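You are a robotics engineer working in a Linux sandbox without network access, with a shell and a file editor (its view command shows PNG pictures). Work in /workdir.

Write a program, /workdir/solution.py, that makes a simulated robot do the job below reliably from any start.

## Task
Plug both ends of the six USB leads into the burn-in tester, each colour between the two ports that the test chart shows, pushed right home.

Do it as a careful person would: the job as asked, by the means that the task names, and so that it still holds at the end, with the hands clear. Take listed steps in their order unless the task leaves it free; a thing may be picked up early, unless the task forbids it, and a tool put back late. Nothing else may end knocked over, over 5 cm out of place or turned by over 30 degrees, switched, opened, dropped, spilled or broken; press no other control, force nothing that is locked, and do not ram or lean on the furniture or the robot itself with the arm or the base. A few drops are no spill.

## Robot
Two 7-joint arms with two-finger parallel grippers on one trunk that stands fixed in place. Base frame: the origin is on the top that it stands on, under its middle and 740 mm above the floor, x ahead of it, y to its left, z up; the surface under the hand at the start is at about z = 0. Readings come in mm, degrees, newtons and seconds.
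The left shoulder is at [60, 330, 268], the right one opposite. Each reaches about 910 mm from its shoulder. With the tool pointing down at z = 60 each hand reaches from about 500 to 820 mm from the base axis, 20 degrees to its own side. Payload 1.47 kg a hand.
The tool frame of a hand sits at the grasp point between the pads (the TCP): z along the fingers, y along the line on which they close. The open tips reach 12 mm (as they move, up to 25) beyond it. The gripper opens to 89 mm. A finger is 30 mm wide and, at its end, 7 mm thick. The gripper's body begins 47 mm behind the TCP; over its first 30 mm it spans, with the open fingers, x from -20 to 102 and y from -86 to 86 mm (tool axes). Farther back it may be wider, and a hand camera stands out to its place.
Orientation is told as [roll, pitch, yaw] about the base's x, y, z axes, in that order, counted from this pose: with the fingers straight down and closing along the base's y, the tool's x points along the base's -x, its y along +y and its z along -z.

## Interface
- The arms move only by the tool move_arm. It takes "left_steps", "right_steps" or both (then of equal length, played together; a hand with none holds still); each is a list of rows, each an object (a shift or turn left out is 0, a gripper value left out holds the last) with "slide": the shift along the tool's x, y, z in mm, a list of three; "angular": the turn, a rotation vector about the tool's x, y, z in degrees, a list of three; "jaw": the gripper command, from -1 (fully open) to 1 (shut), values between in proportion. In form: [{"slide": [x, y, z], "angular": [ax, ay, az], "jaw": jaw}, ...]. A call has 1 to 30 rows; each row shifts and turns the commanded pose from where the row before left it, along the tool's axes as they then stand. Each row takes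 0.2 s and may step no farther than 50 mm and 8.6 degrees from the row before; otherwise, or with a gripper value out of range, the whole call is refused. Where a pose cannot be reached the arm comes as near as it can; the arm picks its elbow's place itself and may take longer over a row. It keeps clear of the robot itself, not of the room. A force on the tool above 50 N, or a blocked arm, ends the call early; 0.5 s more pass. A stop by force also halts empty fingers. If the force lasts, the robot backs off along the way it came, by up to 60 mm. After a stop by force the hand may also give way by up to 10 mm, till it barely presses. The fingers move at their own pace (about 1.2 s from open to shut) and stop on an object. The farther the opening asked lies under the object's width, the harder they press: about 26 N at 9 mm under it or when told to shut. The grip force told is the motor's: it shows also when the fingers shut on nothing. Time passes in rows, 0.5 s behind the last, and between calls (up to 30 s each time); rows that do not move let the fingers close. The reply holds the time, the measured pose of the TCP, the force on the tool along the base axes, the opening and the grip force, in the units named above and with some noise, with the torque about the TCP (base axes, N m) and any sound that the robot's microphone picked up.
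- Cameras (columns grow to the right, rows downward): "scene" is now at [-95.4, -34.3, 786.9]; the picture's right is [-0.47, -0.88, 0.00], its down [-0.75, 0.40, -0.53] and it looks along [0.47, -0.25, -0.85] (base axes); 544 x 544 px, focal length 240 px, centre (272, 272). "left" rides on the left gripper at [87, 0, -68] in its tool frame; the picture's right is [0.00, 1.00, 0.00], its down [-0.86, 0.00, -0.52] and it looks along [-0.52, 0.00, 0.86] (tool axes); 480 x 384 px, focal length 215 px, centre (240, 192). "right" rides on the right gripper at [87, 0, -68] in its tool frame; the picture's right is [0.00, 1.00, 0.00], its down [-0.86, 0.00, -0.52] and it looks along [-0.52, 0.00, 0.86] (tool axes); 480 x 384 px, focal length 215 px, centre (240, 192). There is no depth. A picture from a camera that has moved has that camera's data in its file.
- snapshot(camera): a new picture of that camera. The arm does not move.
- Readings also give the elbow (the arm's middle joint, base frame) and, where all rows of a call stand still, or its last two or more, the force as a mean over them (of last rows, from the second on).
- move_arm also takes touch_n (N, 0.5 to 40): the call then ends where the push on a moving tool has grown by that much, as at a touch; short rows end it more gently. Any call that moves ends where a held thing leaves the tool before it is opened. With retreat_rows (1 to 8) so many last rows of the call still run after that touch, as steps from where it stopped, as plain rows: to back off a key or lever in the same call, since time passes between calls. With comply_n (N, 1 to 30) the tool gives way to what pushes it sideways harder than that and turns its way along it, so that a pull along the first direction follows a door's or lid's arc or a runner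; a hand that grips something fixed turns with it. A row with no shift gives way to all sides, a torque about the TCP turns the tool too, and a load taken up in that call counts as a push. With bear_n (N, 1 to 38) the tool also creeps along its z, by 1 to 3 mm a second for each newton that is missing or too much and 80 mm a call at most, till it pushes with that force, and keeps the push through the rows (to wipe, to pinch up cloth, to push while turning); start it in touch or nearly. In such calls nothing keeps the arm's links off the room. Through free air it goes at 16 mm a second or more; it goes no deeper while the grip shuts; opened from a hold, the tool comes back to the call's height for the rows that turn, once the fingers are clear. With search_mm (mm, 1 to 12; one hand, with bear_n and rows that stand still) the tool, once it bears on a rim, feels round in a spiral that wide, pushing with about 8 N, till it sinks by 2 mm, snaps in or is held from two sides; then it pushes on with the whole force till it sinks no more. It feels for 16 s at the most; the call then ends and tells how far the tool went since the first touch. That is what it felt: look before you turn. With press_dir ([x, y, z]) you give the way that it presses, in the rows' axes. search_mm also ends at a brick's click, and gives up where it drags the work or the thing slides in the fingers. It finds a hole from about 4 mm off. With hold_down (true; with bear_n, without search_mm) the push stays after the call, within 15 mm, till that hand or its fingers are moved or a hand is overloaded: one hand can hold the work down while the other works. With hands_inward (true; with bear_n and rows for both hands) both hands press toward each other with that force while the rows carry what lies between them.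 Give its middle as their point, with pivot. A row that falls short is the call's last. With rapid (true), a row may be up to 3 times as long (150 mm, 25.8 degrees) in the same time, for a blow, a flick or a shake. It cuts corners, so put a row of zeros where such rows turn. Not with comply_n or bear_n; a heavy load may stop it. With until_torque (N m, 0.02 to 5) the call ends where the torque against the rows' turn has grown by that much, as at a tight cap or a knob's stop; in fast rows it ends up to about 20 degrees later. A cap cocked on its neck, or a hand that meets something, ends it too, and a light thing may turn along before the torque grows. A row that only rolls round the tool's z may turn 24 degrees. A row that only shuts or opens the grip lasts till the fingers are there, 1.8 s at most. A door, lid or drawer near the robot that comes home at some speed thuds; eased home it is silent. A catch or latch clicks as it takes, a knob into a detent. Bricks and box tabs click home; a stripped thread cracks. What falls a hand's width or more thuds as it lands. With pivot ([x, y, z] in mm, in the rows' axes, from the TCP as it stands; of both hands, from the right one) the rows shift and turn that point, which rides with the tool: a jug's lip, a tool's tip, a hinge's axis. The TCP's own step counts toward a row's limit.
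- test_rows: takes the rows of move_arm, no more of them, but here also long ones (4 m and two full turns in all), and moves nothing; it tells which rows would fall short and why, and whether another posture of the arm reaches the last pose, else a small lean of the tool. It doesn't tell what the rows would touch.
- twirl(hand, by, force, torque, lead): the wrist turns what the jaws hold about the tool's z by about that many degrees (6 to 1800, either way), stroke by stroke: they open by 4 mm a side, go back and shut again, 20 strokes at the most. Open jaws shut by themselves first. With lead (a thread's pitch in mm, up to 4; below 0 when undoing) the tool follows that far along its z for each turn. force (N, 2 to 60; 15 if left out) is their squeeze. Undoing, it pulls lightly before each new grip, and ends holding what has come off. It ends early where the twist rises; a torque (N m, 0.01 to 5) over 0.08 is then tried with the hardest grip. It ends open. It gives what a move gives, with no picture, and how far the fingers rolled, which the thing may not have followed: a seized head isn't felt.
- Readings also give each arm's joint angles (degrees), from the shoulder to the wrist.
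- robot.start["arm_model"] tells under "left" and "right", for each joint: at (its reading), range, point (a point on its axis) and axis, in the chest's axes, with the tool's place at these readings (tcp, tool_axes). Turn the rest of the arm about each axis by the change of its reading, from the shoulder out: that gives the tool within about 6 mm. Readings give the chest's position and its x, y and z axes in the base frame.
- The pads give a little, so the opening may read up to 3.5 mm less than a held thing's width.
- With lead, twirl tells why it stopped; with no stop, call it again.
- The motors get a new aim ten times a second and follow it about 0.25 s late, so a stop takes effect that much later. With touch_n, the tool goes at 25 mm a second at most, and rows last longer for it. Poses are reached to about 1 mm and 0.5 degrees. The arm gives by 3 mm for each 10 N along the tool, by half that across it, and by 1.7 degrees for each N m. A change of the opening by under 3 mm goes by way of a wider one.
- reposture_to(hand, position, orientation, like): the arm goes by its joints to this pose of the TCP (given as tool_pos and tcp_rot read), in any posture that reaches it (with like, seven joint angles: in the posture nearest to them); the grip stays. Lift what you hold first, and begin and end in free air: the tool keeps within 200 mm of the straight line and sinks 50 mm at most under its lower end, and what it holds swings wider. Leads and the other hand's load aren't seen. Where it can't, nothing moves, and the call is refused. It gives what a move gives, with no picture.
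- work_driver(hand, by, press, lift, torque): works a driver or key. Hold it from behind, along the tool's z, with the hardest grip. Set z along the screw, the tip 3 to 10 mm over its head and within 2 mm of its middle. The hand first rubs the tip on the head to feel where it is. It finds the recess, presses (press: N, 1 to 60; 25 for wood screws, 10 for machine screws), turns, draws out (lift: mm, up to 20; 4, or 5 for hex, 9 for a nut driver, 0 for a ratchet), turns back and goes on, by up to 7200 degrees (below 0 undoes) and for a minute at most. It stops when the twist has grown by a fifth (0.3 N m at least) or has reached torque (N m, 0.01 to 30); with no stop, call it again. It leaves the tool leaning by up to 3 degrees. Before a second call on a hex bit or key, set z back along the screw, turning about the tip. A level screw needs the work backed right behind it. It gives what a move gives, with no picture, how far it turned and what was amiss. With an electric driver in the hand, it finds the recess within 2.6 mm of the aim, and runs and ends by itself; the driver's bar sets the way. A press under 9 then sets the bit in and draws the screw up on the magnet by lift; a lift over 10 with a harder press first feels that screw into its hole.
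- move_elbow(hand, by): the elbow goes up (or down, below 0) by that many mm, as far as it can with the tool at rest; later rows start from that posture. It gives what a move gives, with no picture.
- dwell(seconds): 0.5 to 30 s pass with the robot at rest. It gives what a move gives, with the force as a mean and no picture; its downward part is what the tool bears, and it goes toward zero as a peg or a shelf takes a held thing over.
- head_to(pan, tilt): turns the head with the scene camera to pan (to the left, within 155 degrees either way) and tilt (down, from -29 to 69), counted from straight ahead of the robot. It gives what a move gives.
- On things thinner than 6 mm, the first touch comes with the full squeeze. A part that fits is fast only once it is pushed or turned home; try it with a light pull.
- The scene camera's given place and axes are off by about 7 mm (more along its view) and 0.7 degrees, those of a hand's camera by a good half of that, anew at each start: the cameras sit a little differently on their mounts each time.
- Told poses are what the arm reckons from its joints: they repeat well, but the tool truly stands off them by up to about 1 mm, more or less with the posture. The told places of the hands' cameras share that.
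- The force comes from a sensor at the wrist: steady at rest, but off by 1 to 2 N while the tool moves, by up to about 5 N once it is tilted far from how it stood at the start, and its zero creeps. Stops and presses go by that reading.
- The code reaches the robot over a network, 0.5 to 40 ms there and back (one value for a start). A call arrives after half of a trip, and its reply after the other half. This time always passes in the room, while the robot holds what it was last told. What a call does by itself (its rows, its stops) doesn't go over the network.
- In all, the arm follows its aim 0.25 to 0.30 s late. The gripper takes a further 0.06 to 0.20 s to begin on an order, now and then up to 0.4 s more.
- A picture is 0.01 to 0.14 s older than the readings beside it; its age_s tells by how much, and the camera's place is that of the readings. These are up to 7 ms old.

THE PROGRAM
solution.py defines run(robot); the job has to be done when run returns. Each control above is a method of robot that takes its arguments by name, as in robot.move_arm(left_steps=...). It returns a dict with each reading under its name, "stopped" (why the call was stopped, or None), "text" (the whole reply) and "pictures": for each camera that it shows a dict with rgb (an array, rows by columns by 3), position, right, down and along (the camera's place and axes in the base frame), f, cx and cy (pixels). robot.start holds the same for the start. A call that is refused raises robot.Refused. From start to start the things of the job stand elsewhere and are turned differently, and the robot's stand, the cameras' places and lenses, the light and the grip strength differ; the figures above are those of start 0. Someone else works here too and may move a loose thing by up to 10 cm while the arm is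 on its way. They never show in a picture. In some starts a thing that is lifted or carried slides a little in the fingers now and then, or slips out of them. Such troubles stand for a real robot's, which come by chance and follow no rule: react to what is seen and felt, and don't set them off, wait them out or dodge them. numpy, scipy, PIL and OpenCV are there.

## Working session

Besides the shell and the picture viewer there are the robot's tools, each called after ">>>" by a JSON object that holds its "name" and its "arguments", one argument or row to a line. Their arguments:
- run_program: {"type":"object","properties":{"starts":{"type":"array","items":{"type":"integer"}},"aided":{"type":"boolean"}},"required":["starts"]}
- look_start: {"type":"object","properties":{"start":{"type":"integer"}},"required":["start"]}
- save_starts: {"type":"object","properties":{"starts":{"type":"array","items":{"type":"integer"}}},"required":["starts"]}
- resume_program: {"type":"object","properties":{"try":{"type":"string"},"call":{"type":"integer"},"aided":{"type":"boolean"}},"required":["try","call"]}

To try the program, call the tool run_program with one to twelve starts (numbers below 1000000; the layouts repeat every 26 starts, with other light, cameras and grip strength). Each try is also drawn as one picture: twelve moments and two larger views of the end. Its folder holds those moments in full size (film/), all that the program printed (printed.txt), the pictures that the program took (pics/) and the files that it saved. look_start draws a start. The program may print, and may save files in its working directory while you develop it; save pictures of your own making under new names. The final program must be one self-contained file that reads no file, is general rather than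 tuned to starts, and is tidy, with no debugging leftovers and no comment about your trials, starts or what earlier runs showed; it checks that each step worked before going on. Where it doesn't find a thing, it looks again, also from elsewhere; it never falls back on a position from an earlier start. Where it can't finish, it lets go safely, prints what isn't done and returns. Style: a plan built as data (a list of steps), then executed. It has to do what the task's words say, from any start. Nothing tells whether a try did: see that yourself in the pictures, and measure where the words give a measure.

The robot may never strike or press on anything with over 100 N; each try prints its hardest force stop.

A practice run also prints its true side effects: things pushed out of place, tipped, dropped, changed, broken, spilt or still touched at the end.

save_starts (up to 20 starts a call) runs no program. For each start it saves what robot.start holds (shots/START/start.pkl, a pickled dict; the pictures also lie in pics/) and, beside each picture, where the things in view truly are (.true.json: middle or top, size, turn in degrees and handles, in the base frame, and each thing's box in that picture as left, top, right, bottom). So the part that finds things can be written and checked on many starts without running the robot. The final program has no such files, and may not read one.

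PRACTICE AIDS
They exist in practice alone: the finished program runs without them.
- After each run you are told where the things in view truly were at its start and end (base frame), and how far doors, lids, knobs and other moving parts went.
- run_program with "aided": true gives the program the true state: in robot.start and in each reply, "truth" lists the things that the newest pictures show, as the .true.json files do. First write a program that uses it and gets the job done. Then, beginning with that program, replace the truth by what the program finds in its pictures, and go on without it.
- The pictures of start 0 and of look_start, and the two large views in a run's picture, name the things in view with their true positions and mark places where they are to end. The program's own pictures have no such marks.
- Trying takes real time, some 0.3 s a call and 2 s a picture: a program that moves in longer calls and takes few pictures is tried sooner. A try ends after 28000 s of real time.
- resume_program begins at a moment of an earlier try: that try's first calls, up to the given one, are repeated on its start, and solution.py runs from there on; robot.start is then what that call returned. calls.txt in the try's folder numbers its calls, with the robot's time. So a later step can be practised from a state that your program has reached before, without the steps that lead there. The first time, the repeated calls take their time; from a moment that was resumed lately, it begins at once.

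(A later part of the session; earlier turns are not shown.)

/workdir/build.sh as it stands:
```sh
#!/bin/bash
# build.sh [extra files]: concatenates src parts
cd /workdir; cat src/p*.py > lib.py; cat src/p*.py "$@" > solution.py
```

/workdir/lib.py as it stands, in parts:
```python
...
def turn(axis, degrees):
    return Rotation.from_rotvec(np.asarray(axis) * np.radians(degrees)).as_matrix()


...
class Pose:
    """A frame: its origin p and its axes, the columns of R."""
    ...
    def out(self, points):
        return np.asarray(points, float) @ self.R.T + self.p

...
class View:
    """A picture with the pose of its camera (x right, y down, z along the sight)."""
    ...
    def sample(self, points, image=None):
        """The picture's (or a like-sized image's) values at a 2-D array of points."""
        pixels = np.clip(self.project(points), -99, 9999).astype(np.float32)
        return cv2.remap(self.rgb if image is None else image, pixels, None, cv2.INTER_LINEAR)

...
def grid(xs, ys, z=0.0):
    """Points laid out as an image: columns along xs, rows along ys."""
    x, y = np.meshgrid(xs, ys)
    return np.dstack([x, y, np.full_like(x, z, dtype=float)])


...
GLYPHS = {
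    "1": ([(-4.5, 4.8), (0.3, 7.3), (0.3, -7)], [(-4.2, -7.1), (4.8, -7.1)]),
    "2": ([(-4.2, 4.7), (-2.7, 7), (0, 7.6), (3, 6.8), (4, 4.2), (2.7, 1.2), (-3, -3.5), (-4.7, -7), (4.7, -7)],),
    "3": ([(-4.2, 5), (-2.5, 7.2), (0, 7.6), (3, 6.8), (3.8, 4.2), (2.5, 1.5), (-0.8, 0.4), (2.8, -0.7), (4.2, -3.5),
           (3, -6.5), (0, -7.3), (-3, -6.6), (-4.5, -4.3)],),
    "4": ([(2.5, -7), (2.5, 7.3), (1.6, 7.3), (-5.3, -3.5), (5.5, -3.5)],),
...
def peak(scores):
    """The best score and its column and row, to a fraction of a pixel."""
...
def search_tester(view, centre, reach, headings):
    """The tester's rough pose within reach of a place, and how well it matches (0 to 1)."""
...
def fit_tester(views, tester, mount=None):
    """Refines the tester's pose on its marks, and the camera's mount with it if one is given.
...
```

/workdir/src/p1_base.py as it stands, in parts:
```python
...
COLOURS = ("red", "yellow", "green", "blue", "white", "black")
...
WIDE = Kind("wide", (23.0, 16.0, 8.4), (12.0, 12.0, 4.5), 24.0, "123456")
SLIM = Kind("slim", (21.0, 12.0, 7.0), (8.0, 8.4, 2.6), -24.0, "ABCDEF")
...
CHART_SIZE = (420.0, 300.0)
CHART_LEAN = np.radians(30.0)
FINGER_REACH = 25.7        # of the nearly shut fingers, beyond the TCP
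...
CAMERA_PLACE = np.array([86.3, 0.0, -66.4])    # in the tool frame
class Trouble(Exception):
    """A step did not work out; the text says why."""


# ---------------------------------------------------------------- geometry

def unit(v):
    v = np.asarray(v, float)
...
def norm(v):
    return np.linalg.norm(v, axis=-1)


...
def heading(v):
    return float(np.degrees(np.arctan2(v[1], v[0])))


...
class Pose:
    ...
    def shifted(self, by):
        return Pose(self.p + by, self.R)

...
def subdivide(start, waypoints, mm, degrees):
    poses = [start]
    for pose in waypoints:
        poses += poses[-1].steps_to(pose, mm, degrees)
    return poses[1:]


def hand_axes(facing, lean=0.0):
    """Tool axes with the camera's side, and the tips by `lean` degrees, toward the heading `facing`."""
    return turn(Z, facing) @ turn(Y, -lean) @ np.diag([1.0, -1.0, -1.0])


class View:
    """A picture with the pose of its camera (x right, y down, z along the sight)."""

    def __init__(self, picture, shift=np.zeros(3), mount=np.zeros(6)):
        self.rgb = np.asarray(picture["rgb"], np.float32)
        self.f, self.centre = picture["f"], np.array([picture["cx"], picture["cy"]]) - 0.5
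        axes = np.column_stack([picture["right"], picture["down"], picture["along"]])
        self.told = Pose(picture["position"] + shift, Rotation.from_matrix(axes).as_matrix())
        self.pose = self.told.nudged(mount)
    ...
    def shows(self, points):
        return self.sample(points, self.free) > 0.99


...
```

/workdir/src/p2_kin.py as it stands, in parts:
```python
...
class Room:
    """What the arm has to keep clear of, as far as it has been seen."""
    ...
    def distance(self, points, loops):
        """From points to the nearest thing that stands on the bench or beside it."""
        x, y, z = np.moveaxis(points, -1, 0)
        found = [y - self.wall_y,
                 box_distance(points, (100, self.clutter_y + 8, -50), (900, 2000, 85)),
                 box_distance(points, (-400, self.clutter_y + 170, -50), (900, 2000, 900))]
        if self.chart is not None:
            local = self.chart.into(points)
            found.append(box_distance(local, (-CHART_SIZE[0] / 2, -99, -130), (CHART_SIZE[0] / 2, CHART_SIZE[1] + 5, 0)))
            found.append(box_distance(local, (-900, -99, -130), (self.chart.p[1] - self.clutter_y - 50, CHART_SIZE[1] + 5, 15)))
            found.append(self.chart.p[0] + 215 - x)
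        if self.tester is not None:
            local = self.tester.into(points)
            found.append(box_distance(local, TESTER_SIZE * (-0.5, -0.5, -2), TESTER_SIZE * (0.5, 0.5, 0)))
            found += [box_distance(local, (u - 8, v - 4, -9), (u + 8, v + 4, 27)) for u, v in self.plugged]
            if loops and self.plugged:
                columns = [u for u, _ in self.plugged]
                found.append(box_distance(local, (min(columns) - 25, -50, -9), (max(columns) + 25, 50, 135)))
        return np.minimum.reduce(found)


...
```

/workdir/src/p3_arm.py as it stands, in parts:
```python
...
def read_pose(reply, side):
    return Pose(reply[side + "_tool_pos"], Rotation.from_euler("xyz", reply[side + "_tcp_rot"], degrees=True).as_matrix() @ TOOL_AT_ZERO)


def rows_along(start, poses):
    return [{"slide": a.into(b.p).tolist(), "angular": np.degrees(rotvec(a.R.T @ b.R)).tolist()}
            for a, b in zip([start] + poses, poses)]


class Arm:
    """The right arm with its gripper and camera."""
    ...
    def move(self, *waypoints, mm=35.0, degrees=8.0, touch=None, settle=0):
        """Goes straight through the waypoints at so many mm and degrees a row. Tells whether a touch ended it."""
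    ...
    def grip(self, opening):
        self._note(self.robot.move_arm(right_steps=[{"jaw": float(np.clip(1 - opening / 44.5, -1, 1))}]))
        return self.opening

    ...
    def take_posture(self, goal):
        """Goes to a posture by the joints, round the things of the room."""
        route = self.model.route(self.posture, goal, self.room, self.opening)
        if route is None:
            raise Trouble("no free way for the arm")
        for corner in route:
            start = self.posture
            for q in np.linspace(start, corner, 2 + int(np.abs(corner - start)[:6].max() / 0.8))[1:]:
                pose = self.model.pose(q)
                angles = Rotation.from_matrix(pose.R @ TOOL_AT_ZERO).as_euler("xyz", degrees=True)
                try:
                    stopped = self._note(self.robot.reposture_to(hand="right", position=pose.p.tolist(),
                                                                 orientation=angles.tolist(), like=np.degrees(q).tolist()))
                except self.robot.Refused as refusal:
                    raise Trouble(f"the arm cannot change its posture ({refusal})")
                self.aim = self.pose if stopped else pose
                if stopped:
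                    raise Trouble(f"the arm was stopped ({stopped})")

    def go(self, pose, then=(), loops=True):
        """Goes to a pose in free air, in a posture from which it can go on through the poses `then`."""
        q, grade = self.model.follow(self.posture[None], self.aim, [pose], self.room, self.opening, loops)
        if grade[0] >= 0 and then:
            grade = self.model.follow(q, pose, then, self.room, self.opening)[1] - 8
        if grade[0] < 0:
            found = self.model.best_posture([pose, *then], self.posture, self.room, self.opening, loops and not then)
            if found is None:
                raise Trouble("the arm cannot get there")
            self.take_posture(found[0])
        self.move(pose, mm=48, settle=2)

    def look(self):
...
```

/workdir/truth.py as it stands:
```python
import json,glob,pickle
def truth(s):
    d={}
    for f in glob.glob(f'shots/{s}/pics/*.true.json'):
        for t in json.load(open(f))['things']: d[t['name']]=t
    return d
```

View /workdir/tmp/a.png

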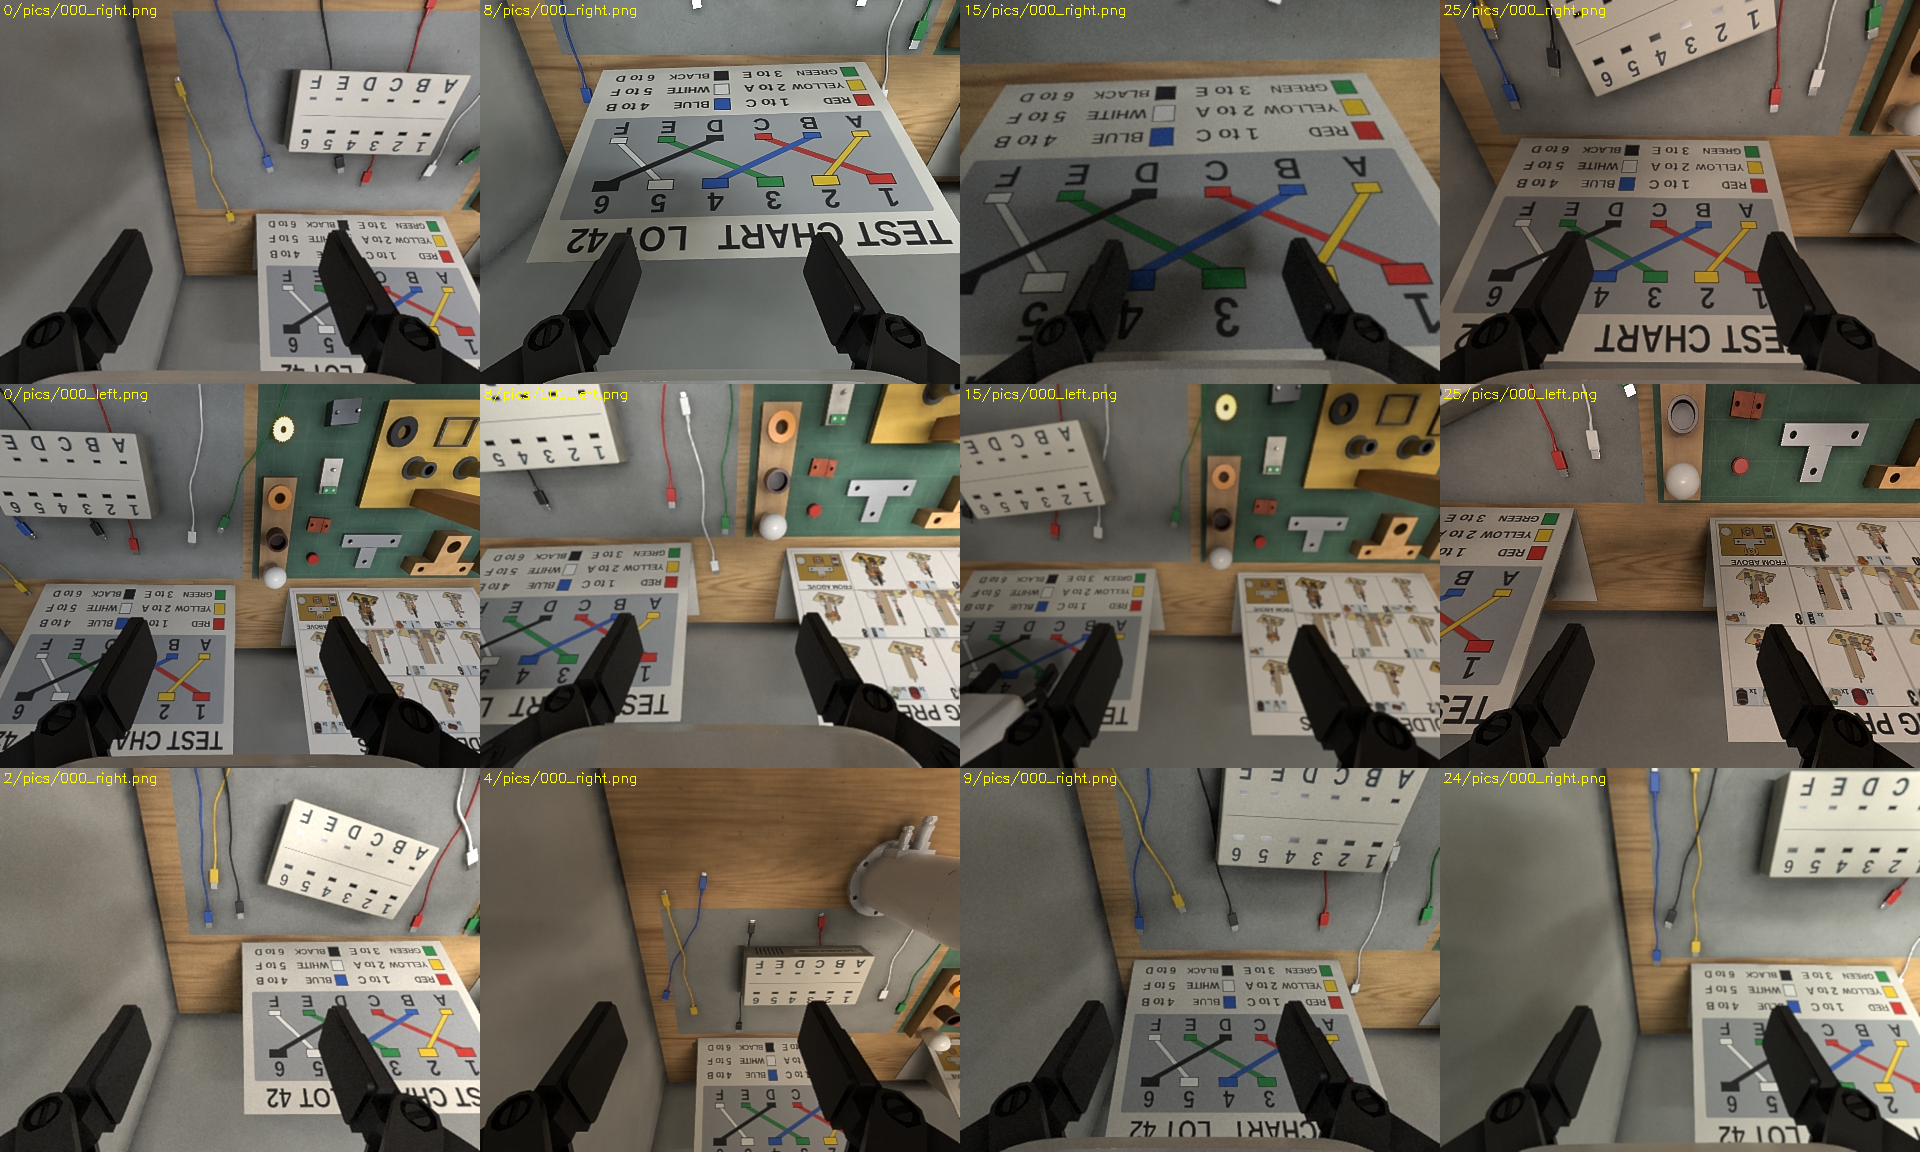

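```bash
cd /workdir && cat > t_room.py <<'EOF'
import pickle,sys
from lib import *
ims=[]
for s in (3,4,9):
    L=pickle.load(open(f'runs/009_start{s}/log.pkl','rb'))
    d=pickle.load(open(f'shots/{s}/start.pkl','rb'))
    pts=grid(np.arange(800,-150,-2.),np.arange(400,-900,-2.)).transpose(1,0,2)
    row=[View(p).sample(pts) for p in (L[0]['pictures']['right'],d['pictures']['scene'],d['pictures']['left'])]
    ims.append(np.hstack(row))
cv2.imwrite('tmp/a.png',np.vstack(ims)[...,::-1])
from truth import truth
ims=[]
for s in (8,25):
    d=pickle.load(open(f'shots/{s}/start.pkl','rb'));t=truth(s)['test chart'];print(t)
    R=turn(Z,t['yaw'])@turn(X,60); P=Pose(np.array([*t['centre'][:2],0])-turn(Z,t['yaw'])@Y*96.5,R)
    ims.append(View(d['pictures']['right']).sample(P.out(grid(np.arange(-230,230,.5),np.arange(330,-20,-.5)))))
cv2.imwrite('tmp/b.png',np.hstack(ims)[...,::-1])
EOF
python3 t_room.py
```

```text
{'name': 'test chart', 'centre': [567.0, -306.0, 133.0], 'size': [420.0, 193.0, 265.0], 'yaw': -88.0, 'tilt': 0, 'foot_top_z': [0.0, 265.0], 'box': [0, 159, 219, 340]}
{'name': 'test chart', 'centre': [558.0, -387.0, 133.0], 'size': [420.0, 193.0, 265.0], 'yaw': -90.0, 'tilt': 0, 'foot_top_z': [0.0, 265.0], 'box': [0, 123, 158, 350]}[ WARN:0@0.838] global loadsave.cpp:1063 imwrite_ Unsupported depth image for selected encoder is fallbacked to CV_8U.
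```

View /workdir/tmp/a.png

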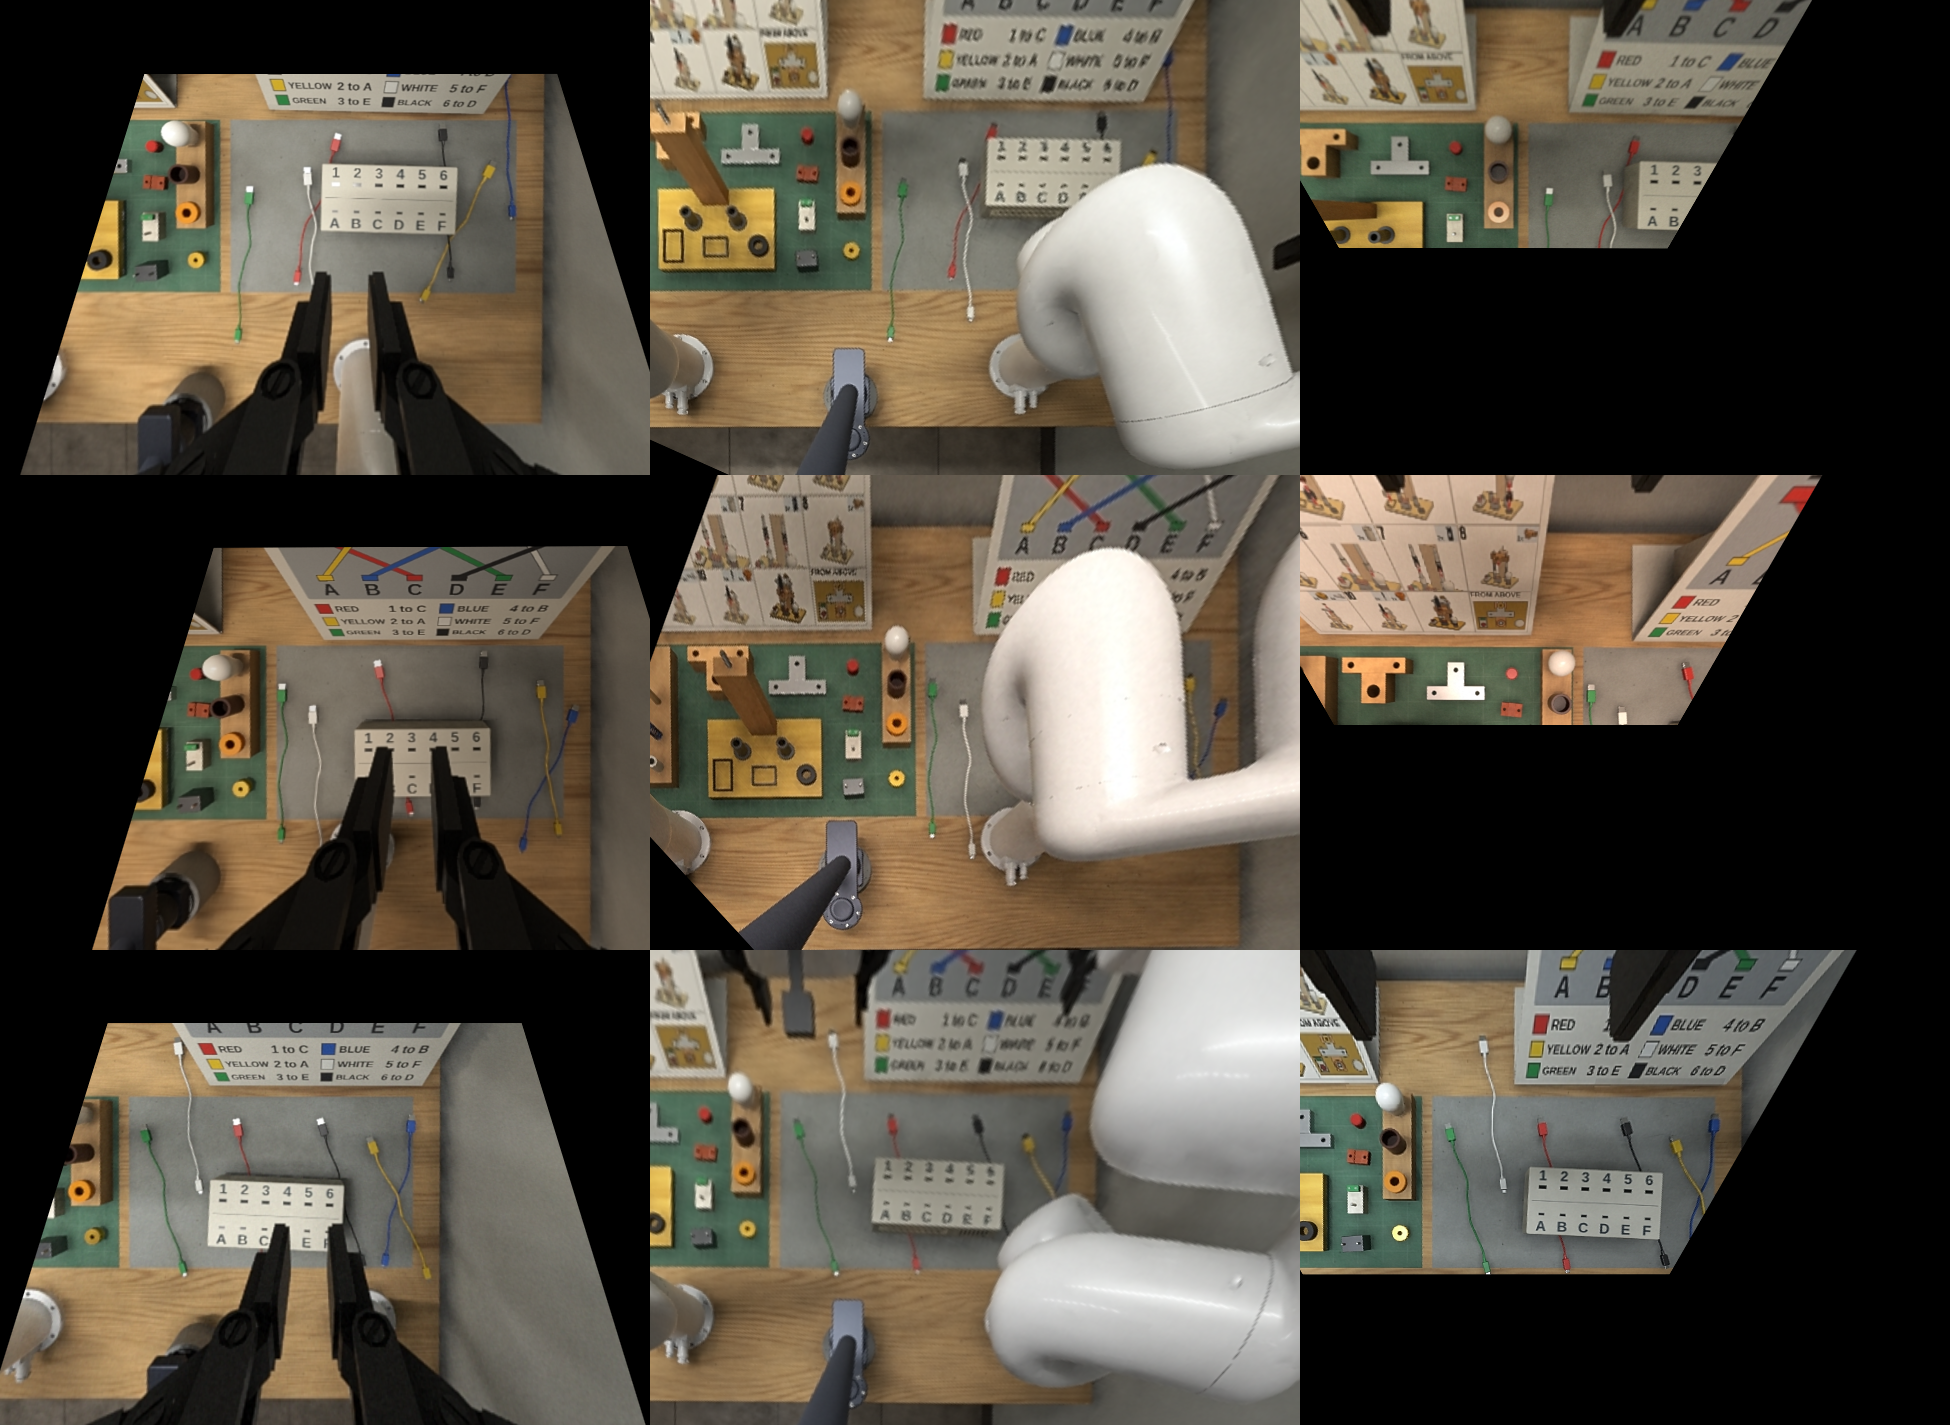

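View /workdir/tmp/b.png

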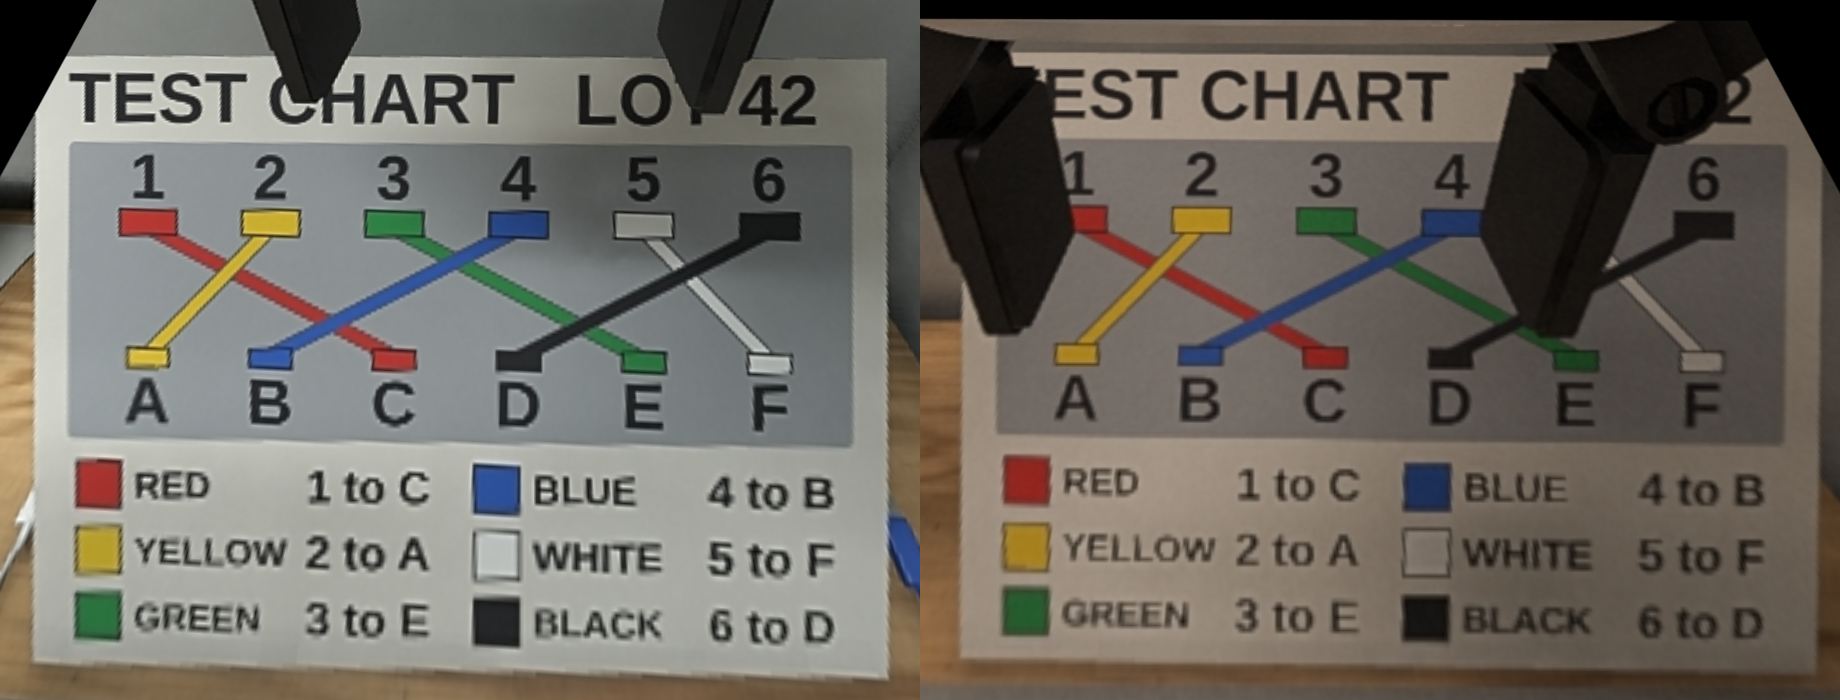

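```bash
cd /workdir && python3 - <<'EOF'
import re
s=open('src/p1_base.py').read()
s=s.replace("CHART_LEAN = np.radians(30.0)","CHART_LEAN = 28.5\nMAT_SIZE = np.array([340.0, 570.0])")
open('src/p1_base.py','w').write(s)
EOF
cat > src/p5_room.py <<'EOF'
def find_mat(views):
    """The middle of the grey work mat, from the edges that it and the green mat make with the wooden bench."""
    step, (depth, width) = 3.0, MAT_SIZE / 2
    xs, ys = np.arange(-150, 900, step), np.arange(-1100, 900, step)
    x, y, _ = np.moveaxis(grid(np.arange(-210, 210.1, step), np.arange(-600, 600.1, step)), -1, 0)
    wood = (y > -width - 54) & ~((np.abs(x) < depth) & ((np.abs(y) < width) | (y > width + 22)))
    pattern, scores = np.gradient(cv2.GaussianBlur(wood.astype(np.float32), (0, 0), 1.5)), 0
    for view in views:
        rgb = view.sample(grid(xs, ys)) + 10
        shown = cv2.erode(view.sample(grid(xs, ys), view.free), np.ones((7, 7)))
        warmth = cv2.GaussianBlur(np.log(rgb[..., 0] / rgb[..., 2]), (0, 0), 1)
        for slope, wanted in zip(np.gradient(warmth), pattern):
            scores = scores + cv2.matchTemplate(np.clip(slope, -0.15, 0.15) * shown, wanted, cv2.TM_CCORR)
    score, (column, row) = peak(scores)
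    return np.array([xs[0] + 210 + column * step, ys[0] + 600 + row * step, 0.0]), score


CHART_COLUMNS = (np.arange(6) - 2.5) * 61.0
CHART_ROWS = {WIDE: (241.0, 218.5), SLIM: (131.0, 152.0)}    # heights of a row's labels and of its coloured blocks


def chart_pose(foot, angle=0.0):
    return Pose(foot, turn(Z, angle - 90) @ turn(X, 90 - CHART_LEAN))


def find_chart(view, near):
    """The chart's pose, from its two rows of labels, and how well they match (0 to 1)."""
    ink = np.zeros((640, 1440), np.uint8)
    for kind, (height, _) in CHART_ROWS.items():
        for u, label in zip(CHART_COLUMNS, kind.labels):
            strokes = [np.int32((np.array(stroke) * 1.22 + (u + 180, height - 106)) * 4) for stroke in GLYPHS[label]]
            cv2.polylines(ink, strokes, False, 255, 15)
    ink = cv2.GaussianBlur(ink.astype(np.float32), (0, 0), 6)[::8, ::8]
    rows = np.flatnonzero(ink.max(1) > 20)
    points, found = grid(np.arange(-300, 300, 2.0), 106 + 2.0 * rows), []
    for back in np.arange(-60, 61, 2.0):
        for angle in np.arange(-8, 8.1, 1.0):
            pose = chart_pose(near + back * X, angle)
            light = view.sample(pose.out(points)).max(2) + 10
            score, (column, _) = peak(cv2.matchTemplate(-light / cv2.blur(light, (31, 1)), ink[rows], cv2.TM_CCOEFF_NORMED))
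            found.append((pose.shifted(pose.R[:, 0] * (2 * column - 120)), score))
    return max(found, key=lambda pair: pair[1])


def read_chart(view, chart):
    """For each colour and kind of plug the column of its port, or None if the picture leaves a doubt."""
    inks = np.log([(1.5, 0.38, 0.36), (1.6, 1.3, 0.45), (0.38, 0.9, 0.48), (0.38, 0.62, 1.1), (1.6, 1.5, 1.45), (0.33, 0.32, 0.32)])
    ports = {}
    for kind, (label_height, height) in CHART_ROWS.items():
        patch = grid(np.arange(-5, 5.1), np.arange(-1.5, 1.6))
        blocks = [chart.out(patch + (u, height, 0)) for u in CHART_COLUMNS]
        grounds = [chart.out(patch + (u + 24, label_height, 0)) for u in CHART_COLUMNS]
        if not all(view.shows(points).all() for points in blocks + grounds):
            return None
        seen = np.log([view.sample(a).mean((0, 1)) / view.sample(b).mean((0, 1)) + 0.05 for a, b in zip(blocks, grounds)])
        unlike = norm(inks[:, None] - seen)
        columns = linear_sum_assignment(unlike)[1]
        if (unlike.argmin(0)[columns] != np.arange(6)).any():
            return None
        ports.update({(colour, kind): int(column) for colour, column in zip(COLOURS, columns)})
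    return ports


EOF
./build.sh; cat > t_room.py <<'EOF'
import pickle,sys,time
from lib import *
from truth import truth
for s in range(26):
    if s==17: continue
    d=pickle.load(open(f'shots/{s}/start.pkl','rb'));t=time.time()
    m,sc=find_mat([View(p) for p in d['pictures'].values()])
    v=View(d['pictures']['right']); c,cs=find_chart(v,m+190*X); r=read_chart(v,c)
    print(s,np.round(m[:2]),round(sc),np.round(c.p-m),round(heading(c.R[:,0])),round(cs,2),r and ''.join(k.labels[i] for (c_,k),i in r.items()),round(time.time()-t,1),truth(s).get('test chart',{}).get('centre'))
EOF
python3 t_room.py
```

```text
0 [ 382. -347.] 131 [244.  42.   0.] -98 0.28 None 1.7 None
1 [ 387. -299.] 128 [196.   2.   0.] -90 0.34 None 1.6 None
2 [ 384. -194.] 113 [191.  36.   0.] -89 0.3 None 1.5 None
3 [ 384. -348.] 90 [182.  -6.   0.] -90 0.25 None 1.5 None
4 [ 286. -451.] 86 [190. -18.   0.] -91 0.49 None 1.6 None
5 [ 386. -343.] 131 [188.   8.   0.] -92 0.5 None 1.6 None
6 [ 330. -395.] 94 [204.  -8.   0.] -89 0.28 None 1.5 None
7 [ 388. -199.] 141 [190.   6.   0.] -89 0.34 None 1.5 None
8 [ 282. -297.] 121 [188. -12.   0.] -88 0.67 123456CAEBFD 1.5 [567.0, -306.0, 133.0]
9 [ 337. -148.] 159 [190. -88.   0.] -90 0.41 None 1.5 None
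10 [ 390. -198.] 108 [211.  79.   0.] -82 0.3 None 1.5 None
11 [ 380. -245.] 156 [194.   8.   0.] -89 0.27 None 1.5 None
12 [ 386. -195.] 119 [127. 119.   0.] -82 0.29 None 1.5 None
13 [ 333. -300.] 96 [188.  26.   0.] -90 0.56 None 1.5 None
14 [ 335. -342.] 106 [192. -24.   0.] -90 0.43 123456CAEBFD 1.5 [618.0, -366.0, 133.0]
15 [ 288. -342.] 101 [194.  -6.   0.] -88 0.35 None 1.5 [569.0, -349.0, 133.0]
16 [ 381. -295.] 107 [181. -32.   0.] -91 0.5 None 1.5 None
18 [ 329. -295.] 105 [196. -18.   0.] -90 0.48 123456CAEBFD 1.5 None
19 [ 383. -390.] 86 [190. -28.   0.] -89 0.46 None 1.5 None
20 [ 391. -450.] 85 [205. 100.   0.] -92 0.25 None 1.5 None
21 [ 384. -295.] 103 [182. -54.   0.] -90 0.41 None 1.5 None
22 [ 338. -401.] 71 [208. -78.   0.] -87 0.43 None 1.5 None
23 [ 384. -299.] 130 [ 149. -100.    0.] -85 0.35 None 1.4 None
24 [ 338. -145.] 130 [184. 116.   0.] -93 0.28 None 1.4 None
25 [ 284. -348.] 104 [177. -40.   0.] -91 0.52 123546CAEBFD 1.4 [558.0, -387.0, 133.0]
```

```bash
cd /workdir && python3 - <<'EOF'
s=open('src/p1_base.py').read()
s=s.replace('''    """A step did not work out; the text says why."""
''','''    """A step did not work out; the text says why."""


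class NoWay(Trouble):
    """The arm has no room for a move, and has not begun it."""
''')
s=s.replace('''class View:''','''def sight(target, distance, facing, slant, aside=0.0):
    """A tool pose whose camera sees a target clear of the fingers, slanting from the vertical toward `facing`."""
    axes = hand_axes(facing, slant + 15)
    return Pose(target - distance * hand_axes(facing, slant)[:, 2] + axes @ (aside * Y - CAMERA_PLACE), axes)


class View:''')
open('src/p1_base.py','w').write(s)
s=open('src/p3_arm.py').read()
s=s.replace('raise Trouble("no free way','raise NoWay("no free way').replace('raise Trouble("the arm cannot get there")','raise NoWay("the arm cannot get there")')
open('src/p3_arm.py','w').write(s)
s=open('src/p2_kin.py').read()
s=s.replace("(-400, self.clutter_y + 170, -50)","(-400, min(self.clutter_y + 200, 270), -50)").replace("(100, self.clutter_y + 8, -50)","(100, self.clutter_y + 12, -50)")
open('src/p2_kin.py','w').write(s)
EOF
cat > src/p7_survey.py <<'EOF'
# ---------------------------------------------------------------- getting to know the workplace

class Bench:
    """The workplace as the right hand's camera finds it."""

    def __init__(self, robot):
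        self.robot = robot
        self.mat, _ = find_mat([View(picture) for picture in robot.start["pictures"].values()])
        self.room = Room(self.mat[1] - 347, self.mat[1] + 307, floor=60.0, chart=chart_pose(self.mat + 180 * X))
        self.arm = Arm(robot, self.room)
        self.columns = None

    def park_left_arm(self):
        """Lifts the left hand and swings it to its own side."""
        start, base = read_pose(self.robot.start, "left"), self.arm.model.base * (1, -1, 0)
        raised = Pose(start.p * (1, 1, 0) + 440 * Z - base, start.R)
        swing = [Pose(base, turn(Z, angle)) @ raised for angle in np.linspace(0, 15 - heading(raised.p), 10)]
        self.arm.reply = self.robot.move_arm(left_steps=rows_along(start, subdivide(start, swing, 48, 8)))

    def photograph(self, choices):
        """Takes pictures from the first of some series of poses that the arm has room for."""
        for poses in choices:
            try:
                self.arm.go(poses[0], then=poses[1:])
            except NoWay:
                continue
            views = [self.arm.look()]
            for pose in poses[1:]:
                self.arm.move(pose, mm=48, settle=2)
                views.append(self.arm.look())
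            return views
        raise NoWay("no room for the camera")

    def read_chart(self):
        self.arm.grip(0)
        self.arm.shift(max(0, 390 - self.arm.aim.p[2]) * Z)
        for aside in (0, 60, -60):
            middle = self.room.chart.out((0, 170, 0))
            view, = self.photograph([sight(middle, 300, 0, slant, aside)] for slant in (35, 20, 5))
            chart, score = find_chart(view, self.mat + 190 * X)
            self.columns = read_chart(view, chart) if score > 0.5 else None
            if self.columns:
                self.room.chart = chart
                return
        raise Trouble("the chart cannot be read")

    def find_tester(self):
        for place in (self.mat, self.mat + 120 * Y, self.mat - 120 * Y):
            view, = self.photograph([sight(place, 400, 0, slant)] for slant in (-10, -25))
            tester, score = search_tester(view, place, 170, range(-150, -29, 3))
            if score > 0.4:
                self.room.tester, self.room.floor = tester, 0.0
                return
        raise Trouble("the tester is not to be seen")

    def calibrate(self):
        """Finds how the camera sits on the hand, from the tester's marks seen from several sides."""
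        views = []
        for distance, facing, slant, aside in ((200, 0, -30, 0), (170, 0, 15, 0), (160, 50, -5, 40), (190, 90, -20, 0),
                                               (160, -50, -5, -40), (190, -90, -20, 0), (260, 0, -10, 0)):
            try:
                views += self.photograph([[sight(self.room.tester.p, distance, facing, slant, aside)]])
            except NoWay:
                continue
        tester = self.room.tester
        for _ in range(2):
            tester, self.arm.mount, agree = fit_tester(views, tester, self.arm.mount)
        if agree < 40:
            raise Trouble("the tester's marks are not clear")
        self.room.tester = tester


EOF
cat > harness.py <<'EOF'
import pickle, time, traceback
np.set_printoptions(precision=1, suppress=True, linewidth=200)
LOG=[]; TRUTH={}; TAG=['']
class Spy:
    def __init__(s, r): s.r=r; s.start=r.start; s.Refused=r.Refused; s.note(r.start); s.t=0
    def note(s, d):
        for t in d.get('truth',[]) or []: TRUTH[t['name']]=t
        s.t=d.get('time_s',getattr(s,'t',0))
    def __getattr__(s, n):
        f=getattr(s.r,n)
        def g(**k):
            d=f(**k); s.note(d); s.last=d
            if d.get('stopped') and 'as much as was asked' not in d['stopped'] and 'search_mm' not in k: print('  STOP',round(s.t),n,d['stopped'][:150],d.get('right_tool_pos'),[round(a) for a in d.get('right_joint angles',[])],d.get('right_wrist_force'))
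            if n=='reposture_to' and np.abs(np.array(d['right_joint angles'])-k['like']).max()>4: print('  REPOSTURE off',np.round(k['like']),np.round(d['right_joint angles']))
            return d
        return g
_look=Arm.look
def _logged(self):
    v=_look(self); d=self.robot.last
    room=self.room; P=lambda p:None if p is None else (p.p,p.R)
    LOG.append(dict(pictures=d['pictures'],truth=d.get('truth'),cam='right',tag=TAG[0]+' %d'%self.robot.t,reply={k:x for k,x in self.reply.items() if k.startswith('right')},
        shift=self.camera_shift,mount=self.mount,free=np.packbits(v.free>0),tester=P(room.tester),chart=P(room.chart),wall=room.wall_y,plugged=list(room.plugged)))
    v.index=len(LOG)-1
    with open('log.pkls','ab') as f: pickle.dump(LOG[-1],f)
    return v
Arm.look=_logged
def tr(*keys):
    for n,t in TRUTH.items():
        if any(k in n for k in keys) and 'lead' not in n: print('   T',n,t['centre'],t.get('yaw'),t.get('tilt'),t.get('foot_top_z'))
EOF
cat > exp.py <<'EOF'
def run(robot):
    robot=Spy(robot); b=Bench(robot)
    for f in (b.park_left_arm,b.read_chart,b.find_tester,b.calibrate):
        t=time.time(); TAG[0]=f.__name__; f(); print(f.__name__,round(robot.t),round(time.time()-t))
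    T=b.room.tester
    print('SURVEY mat',b.mat[:2],'chart',b.room.chart.p[:2],round(heading(b.room.chart.R[:,0])),'tester',T.p,round(heading(T.R[:,0]),1),'tilt',np.degrees(T.R[:2,2]),'mount',b.arm.mount,''.join(k.labels[i] for (c,k),i in b.columns.items()))
    TAG[0]='over'
    for dx,dy in ((200,170),(30,170),(-150,170),(-150,-170),(30,-170),(200,-170)):
        try: b.photograph([sight(b.mat+(dx,dy,0),320,0,s,a)] for s in (0,-15,-30,-40) for a in (0,-60))
        except NoWay: print('no view',dx,dy)
    print('end',robot.t)
EOF
./build.sh harness.py exp.py
cat > logs.py <<'EOF'
import pickle,glob
from lib import *
def load(prefix):
    run=sorted(glob.glob('runs/%s'%prefix) or glob.glob('runs/%s*'%prefix))[-1]; L=[]
    with open(run+'/log.pkls','rb') as f:
        while True:
            try: L.append(pickle.load(f))
            except EOFError: return L
def view(d,mount=None):
    v=View(d['pictures']['right'],d['shift'],d['mount'] if mount is None else mount)
    v.free=np.unpackbits(d['free']).reshape(384,480).astype(np.float32); return v
def room(d):
    r=Room(d['wall'],d['wall']+654,0.,Pose(*d['chart']),d['tester'] and Pose(*d['tester']),d['plugged']); return r
def save(f,im): cv2.imwrite(f,np.clip(im[...,::-1] if im.ndim==3 else im,0,255).astype(np.uint8))
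np.set_printoptions(precision=1, suppress=True, linewidth=200)
EOF
cat > show.py <<'EOF'
import sys
from logs import *
L=load(sys.argv[1])
cols=int(sys.argv[2]);s=float(sys.argv[3]); idx=[]
for a in sys.argv[4:]:
    if ':' in a: i,j=a.split(':'); idx+=list(range(len(L)))[int(i or 0):int(j) if j else None]
    elif a.lstrip('-').isdigit(): idx.append(int(a)%len(L))
    else: idx+=[k for k,d in enumerate(L) if a in d['tag']]
ims=[]
for k in idx or range(len(L)):
    d=L[k];im=d['pictures']['right']['rgb'][...,::-1].copy()
    im=cv2.resize(im,(int(480*s),int(384*s)),interpolation=cv2.INTER_CUBIC if s>=1 else cv2.INTER_AREA)
    cv2.putText(im,f"{k} {d['tag']}",(3,14),0,.5,(255,0,255),1); ims.append(im)
while len(ims)%cols: ims.append(ims[0]*0)
cv2.imwrite('tmp/a.png',np.vstack([np.hstack(ims[i:i+cols]) for i in range(0,len(ims),cols)]))
EOF
```

```text
(no output)
```

>>> {"name": "run_program", "arguments": {
  "starts": [9,15,20],
  "aided": true
}}

```text
start 9: the program ran to its end; ended at 69 s after 53 calls; force stops 0; side effects: none; picture: runs/010_start9/film.png
truly, at the start (base frame, mm): red usb lead middle [302.0, -106.0, 2.0]; red wide plug middle [442.0, -80.0, 4.0], turned -80.0 degrees; red slim plug middle [165.0, -131.0, 4.0], turned -80.0 degrees; yellow usb lead middle [278.0, -405.0, 4.0]; yellow wide plug middle [408.0, -347.0, 4.0], turned -69.0 degrees; green usb lead middle [294.0, 66.0, 2.0]; green wide plug middle [431.0, 103.0, 4.0], turned -75.0 degrees; green slim plug middle [159.0, 29.0, 4.0], turned -75.0 degrees; blue usb lead middle [311.0, -402.0, 2.0]; blue wide plug middle [451.0, -424.0, 4.0], turned -93.0 degrees; white usb lead middle [463.0, 17.0, 2.0]; white wide plug middle [604.0, 37.0, 4.0],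 turned -82.0 degrees; white slim plug middle [325.0, -3.0, 4.0], turned -82.0 degrees; black usb lead middle [307.0, -289.0, 2.0]; black wide plug middle [443.0, -248.0, 4.0], turned -73.0 degrees; black slim plug middle [174.0, -329.0, 4.0], turned -74.0 degrees
truly, at the end (base frame, mm): red usb lead middle [302.0, -106.0, 2.0]; red wide plug middle [442.0, -80.0, 4.0], turned -80.0 degrees; red slim plug middle [165.0, -131.0, 4.0], turned -80.0 degrees; yellow usb lead middle [278.0, -405.0, 4.0]; yellow wide plug middle [408.0, -347.0, 4.0], turned -69.0 degrees; green usb lead middle [294.0, 66.0, 2.0]; green wide plug middle [431.0, 103.0, 4.0], turned -75.0 degrees; green slim plug middle [159.0, 29.0, 4.0], turned -75.0 degrees; blue usb lead middle [311.0, -402.0, 2.0]; blue wide plug middle [451.0, -424.0, 4.0], turned -93.0 degrees; white usb lead middle [463.0, 17.0, 2.0]; white wide plug middle [604.0, 37.0, 4.0], turned -82.0 degrees; white slim plug middle [325.0, -3.0, 4.0], turned -82.0 degrees; black usb lead middle [307.0, -289.0, 2.0]; black wide plug middle [443.0, -248.0, 4.0], turned -73.0 degrees; black slim plug middle [174.0, -329.0, 4.0], turned -74.0 degrees
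park_left_arm 5 3
read_chart 13 12
find_tester 19 5
  REPOSTURE off [109.  -2. -28. 162.  88. -46. -20.] [ 94.  -2. -13. 162.  89. -46. -20.]
  REPOSTURE off [110.   6. -46. 161.  45. -49.   1.] [101.   6. -36. 160.  47. -49.  -1.]
  REPOSTURE off [111.  15. -65. 160.   3. -51.  22.] [108.  14. -61. 159.   5. -51.  19.]
calibrate 52 44
SURVEY mat [ 336.7 -148.2] chart [ 532.7 -232.2] -90 tester [ 284.7 -163.    50.2] -92.7 tilt [ 0.  -0.1] mount [ 2.6  0.5 -0.3 -0.3  0.   0.1] 123456CAEBFD
end 69.4

start 15: the program ran to its end; ended at 66 s after 50 calls; force stops 0; side effects: none; picture: runs/010_start15/film.png
truly, at the start (base frame, mm): red usb lead middle [250.0, -293.0, 2.0]; red wide plug middle [384.0, -342.0, 4.0], turned -110.0 degrees; yellow wide plug middle [284.0, -541.0, 5.0], turned -75.0 degrees; green usb lead middle [218.0, -54.0, 2.0]; green wide plug middle [356.0, -90.0, 4.0], turned -105.0 degrees; blue usb lead middle [265.0, -572.0, 3.0]; white usb lead middle [252.0, -213.0, 2.0]; white wide plug middle [388.0, -253.0, 4.0], turned -105.0 degrees; black wide plug middle [348.0, -505.0, 4.0], turned -109.0 degrees; test chart middle [569.0, -349.0, 133.0], turned -89.0 degrees; plug-in lamp holder middle [345.0, -1.0, 39.0], turned -90.0 degrees; small round bulb middle [415.0, -1.0, 44.0], turned -90.0 degrees; burn-in tester middle [271.0, -329.0, 26.0], turned -84.0 degrees; heat guard middle [275.0, -1.0, 24.0], turned -90.0 degrees; lamp parts block middle [345.0, -1.0, 14.0], turned -90.0 degrees; plug nest middle [330.0, 83.0, 6.0], turned -95.0 degrees
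truly, at the end (base frame, mm): red usb lead middle [250.0, -293.0, 2.0]; red wide plug middle [384.0, -342.0, 4.0], turned -110.0 degrees; red slim plug middle [119.0, -245.0, 4.0], turned -110.0 degrees; yellow wide plug middle [284.0, -541.0, 5.0], turned -75.0 degrees; green usb lead middle [218.0, -54.0, 2.0]; green wide plug middle [356.0, -90.0, 4.0], turned -105.0 degrees; blue usb lead middle [265.0, -572.0, 3.0]; blue wide plug middle [404.0, -596.0, 4.0], turned -102.0 degrees; white usb lead middle [252.0, -213.0, 2.0]; white wide plug middle [388.0, -253.0, 4.0], turned -105.0 degrees; white slim plug middle [118.0, -173.0, 4.0], turned -106.0 degrees; black usb lead middle [214.0, -458.0, 2.0]; black wide plug middle [348.0, -505.0, 4.0], turned -109.0 degrees; test chart middle [569.0, -349.0, 133.0], turned -89.0 degrees; press iron middle [400.0, 483.0, 138.0], turned -90.0 degrees; burn-in tester middle [271.0, -329.0, 26.0], turned -84.0 degrees
park_left_arm 5 3
  REPOSTURE off [  64.  -50.  -32.  140.   81.   -8. -123.] [  47.  -43.  -24.  138.   93.    4. -129.]
read_chart 16 15
find_tester 20 4
  REPOSTURE off [  90.   -1. -109.  146.  -17.  -59.  -28.] [  86.   -1. -104.  146.  -17.  -59.  -28.]
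  REPOSTURE off [  90.    7. -118.  148.  -60.  -56.    1.] [  85.    8. -113.  148.  -60.  -57.    2.]
  REPOSTURE off [  90.   14. -126.  150. -103.  -53.   30.] [  85.   17. -122.  151. -101.  -55.   28.]
  REPOSTURE off [  90.   22. -135.  152. -147.  -50.   59.] [  84.   24. -132.  153. -143.  -52.   54.]
  REPOSTURE off [  94.   14. -111.  139. -128.  -42.   58.] [  89.   16. -108.  139. -125.  -44.   55.]
calibrate 49 37
SURVEY mat [ 288.4 -342. ] chart [ 470.8 -353.9] -88 tester [ 271.2 -329.1   49.1] -84.0 tilt [-0.  -0.4] mount [-4.1 -4.  -8.   0.   0.1  0.8] 123456CAEBFD
end 65.5

start 20: the program crashed; ended at 50 s after 35 calls; force stops 0; side effects: none; picture: runs/010_start20/film.png
truly, at the start (base frame, mm): red usb lead middle [341.0, -390.0, 2.0]; red wide plug middle [477.0, -432.0, 4.0], turned -107.0 degrees; red slim plug middle [208.0, -350.0, 4.0], turned -107.0 degrees; yellow usb lead middle [314.0, -618.0, 4.0]; yellow wide plug middle [431.0, -698.0, 4.0], turned -134.0 degrees; yellow slim plug middle [184.0, -570.0, 4.0], turned -106.0 degrees; green usb lead middle [350.0, -188.0, 2.0]; green wide plug middle [493.0, -189.0, 4.0], turned -97.0 degrees; green slim plug middle [210.0, -187.0, 4.0], turned -98.0 degrees; blue usb lead middle [278.0, -725.0, 2.0]; blue wide plug middle [418.0, -749.0, 4.0], turned -100.0 degrees; blue slim plug middle [140.0, -702.0, 4.0], turned -100.0 degrees; white usb lead middle [337.0, -190.0, 4.0]; white wide plug middle [467.0, -246.0, 4.0], turned -107.0 degrees; white slim plug middle [211.0, -131.0, 4.0], turned -113.0 degrees; black usb lead middle [370.0, -644.0, 2.0]
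truly, at the end (base frame, mm): red usb lead middle [341.0, -390.0, 2.0]; red wide plug middle [477.0, -432.0, 4.0], turned -107.0 degrees; red slim plug middle [208.0, -350.0, 4.0], turned -107.0 degrees; yellow usb lead middle [314.0, -618.0, 4.0]; yellow slim plug middle [184.0, -570.0, 4.0], turned -106.0 degrees; green usb lead middle [350.0, -188.0, 2.0]; green wide plug middle [493.0, -189.0, 4.0], turned -97.0 degrees; green slim plug middle [210.0, -187.0, 4.0], turned -98.0 degrees; white usb lead middle [337.0, -190.0, 4.0]; white wide plug middle [467.0, -246.0, 4.0], turned -107.0 degrees; white slim plug middle [211.0, -131.0, 4.0], turned -113.0 degrees; press iron middle [500.0, 383.0, 138.0], turned -90.0 degrees; yoke thumb nut middle [280.0, -101.0, 8.0], turned -90.0 degrees; burn-in tester middle [352.0, -428.0, 26.0], turned -95.0 degrees; heat guard middle [375.0, -101.0, 24.0], turned -90.0 degrees; pegged anvil middle [260.0, -17.0, 19.0], turned -86.0 degrees
park_left_arm 5 3
read_chart 14 13
find_tester 17 3
  REPOSTURE off [ -11.   -6.  -22.  133. -121.  -11.   25.] [ -13.   -6.  -20.  133. -117.  -12.   21.]
calibrate 44 33
SURVEY mat [ 391.2 -450.1] chart [ 582.  -498.1] -89 tester [ 352.1 -428.8   50.2] -95.4 tilt [-0.1 -0.4] mount [-0.4  4.5  0.8 -0.1  0.4  0.3] 123456CAEBFD
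Traceback (most recent call last):
  File "solution.py", line 806, in run
    try: b.photograph([sight(b.mat+(dx,dy,0),320,0,s,a)] for s in (0,-15,-30,-40) for a in (0,-60))
         ~~~~~~~~~~~~^^^^^^^^^^^^^^^^^^^^^^^^^^^^^^^^^^^^^^^^^^^^^^^^^^^^^^^^^^^^^^^^^^^^^^^^^^^^^^
  File "solution.py", line 720, in photograph
    self.arm.go(poses[0], then=poses[1:])
    ~~~~~~~~~~~^^^^^^^^^^^^^^^^^^^^^^^^^^
  File "solution.py", line 488, in go
    self.move(pose, mm=48, settle=2)
    ~~~~~~~~~^^^^^^^^^^^^^^^^^^^^^^^
  File "solution.py", line 438, in move
    raise Trouble(f"the arm fell short of its way ({stopped or 'out of reach'})")
<run_path>.Trouble: the arm fell short of its way (out of reach)
```

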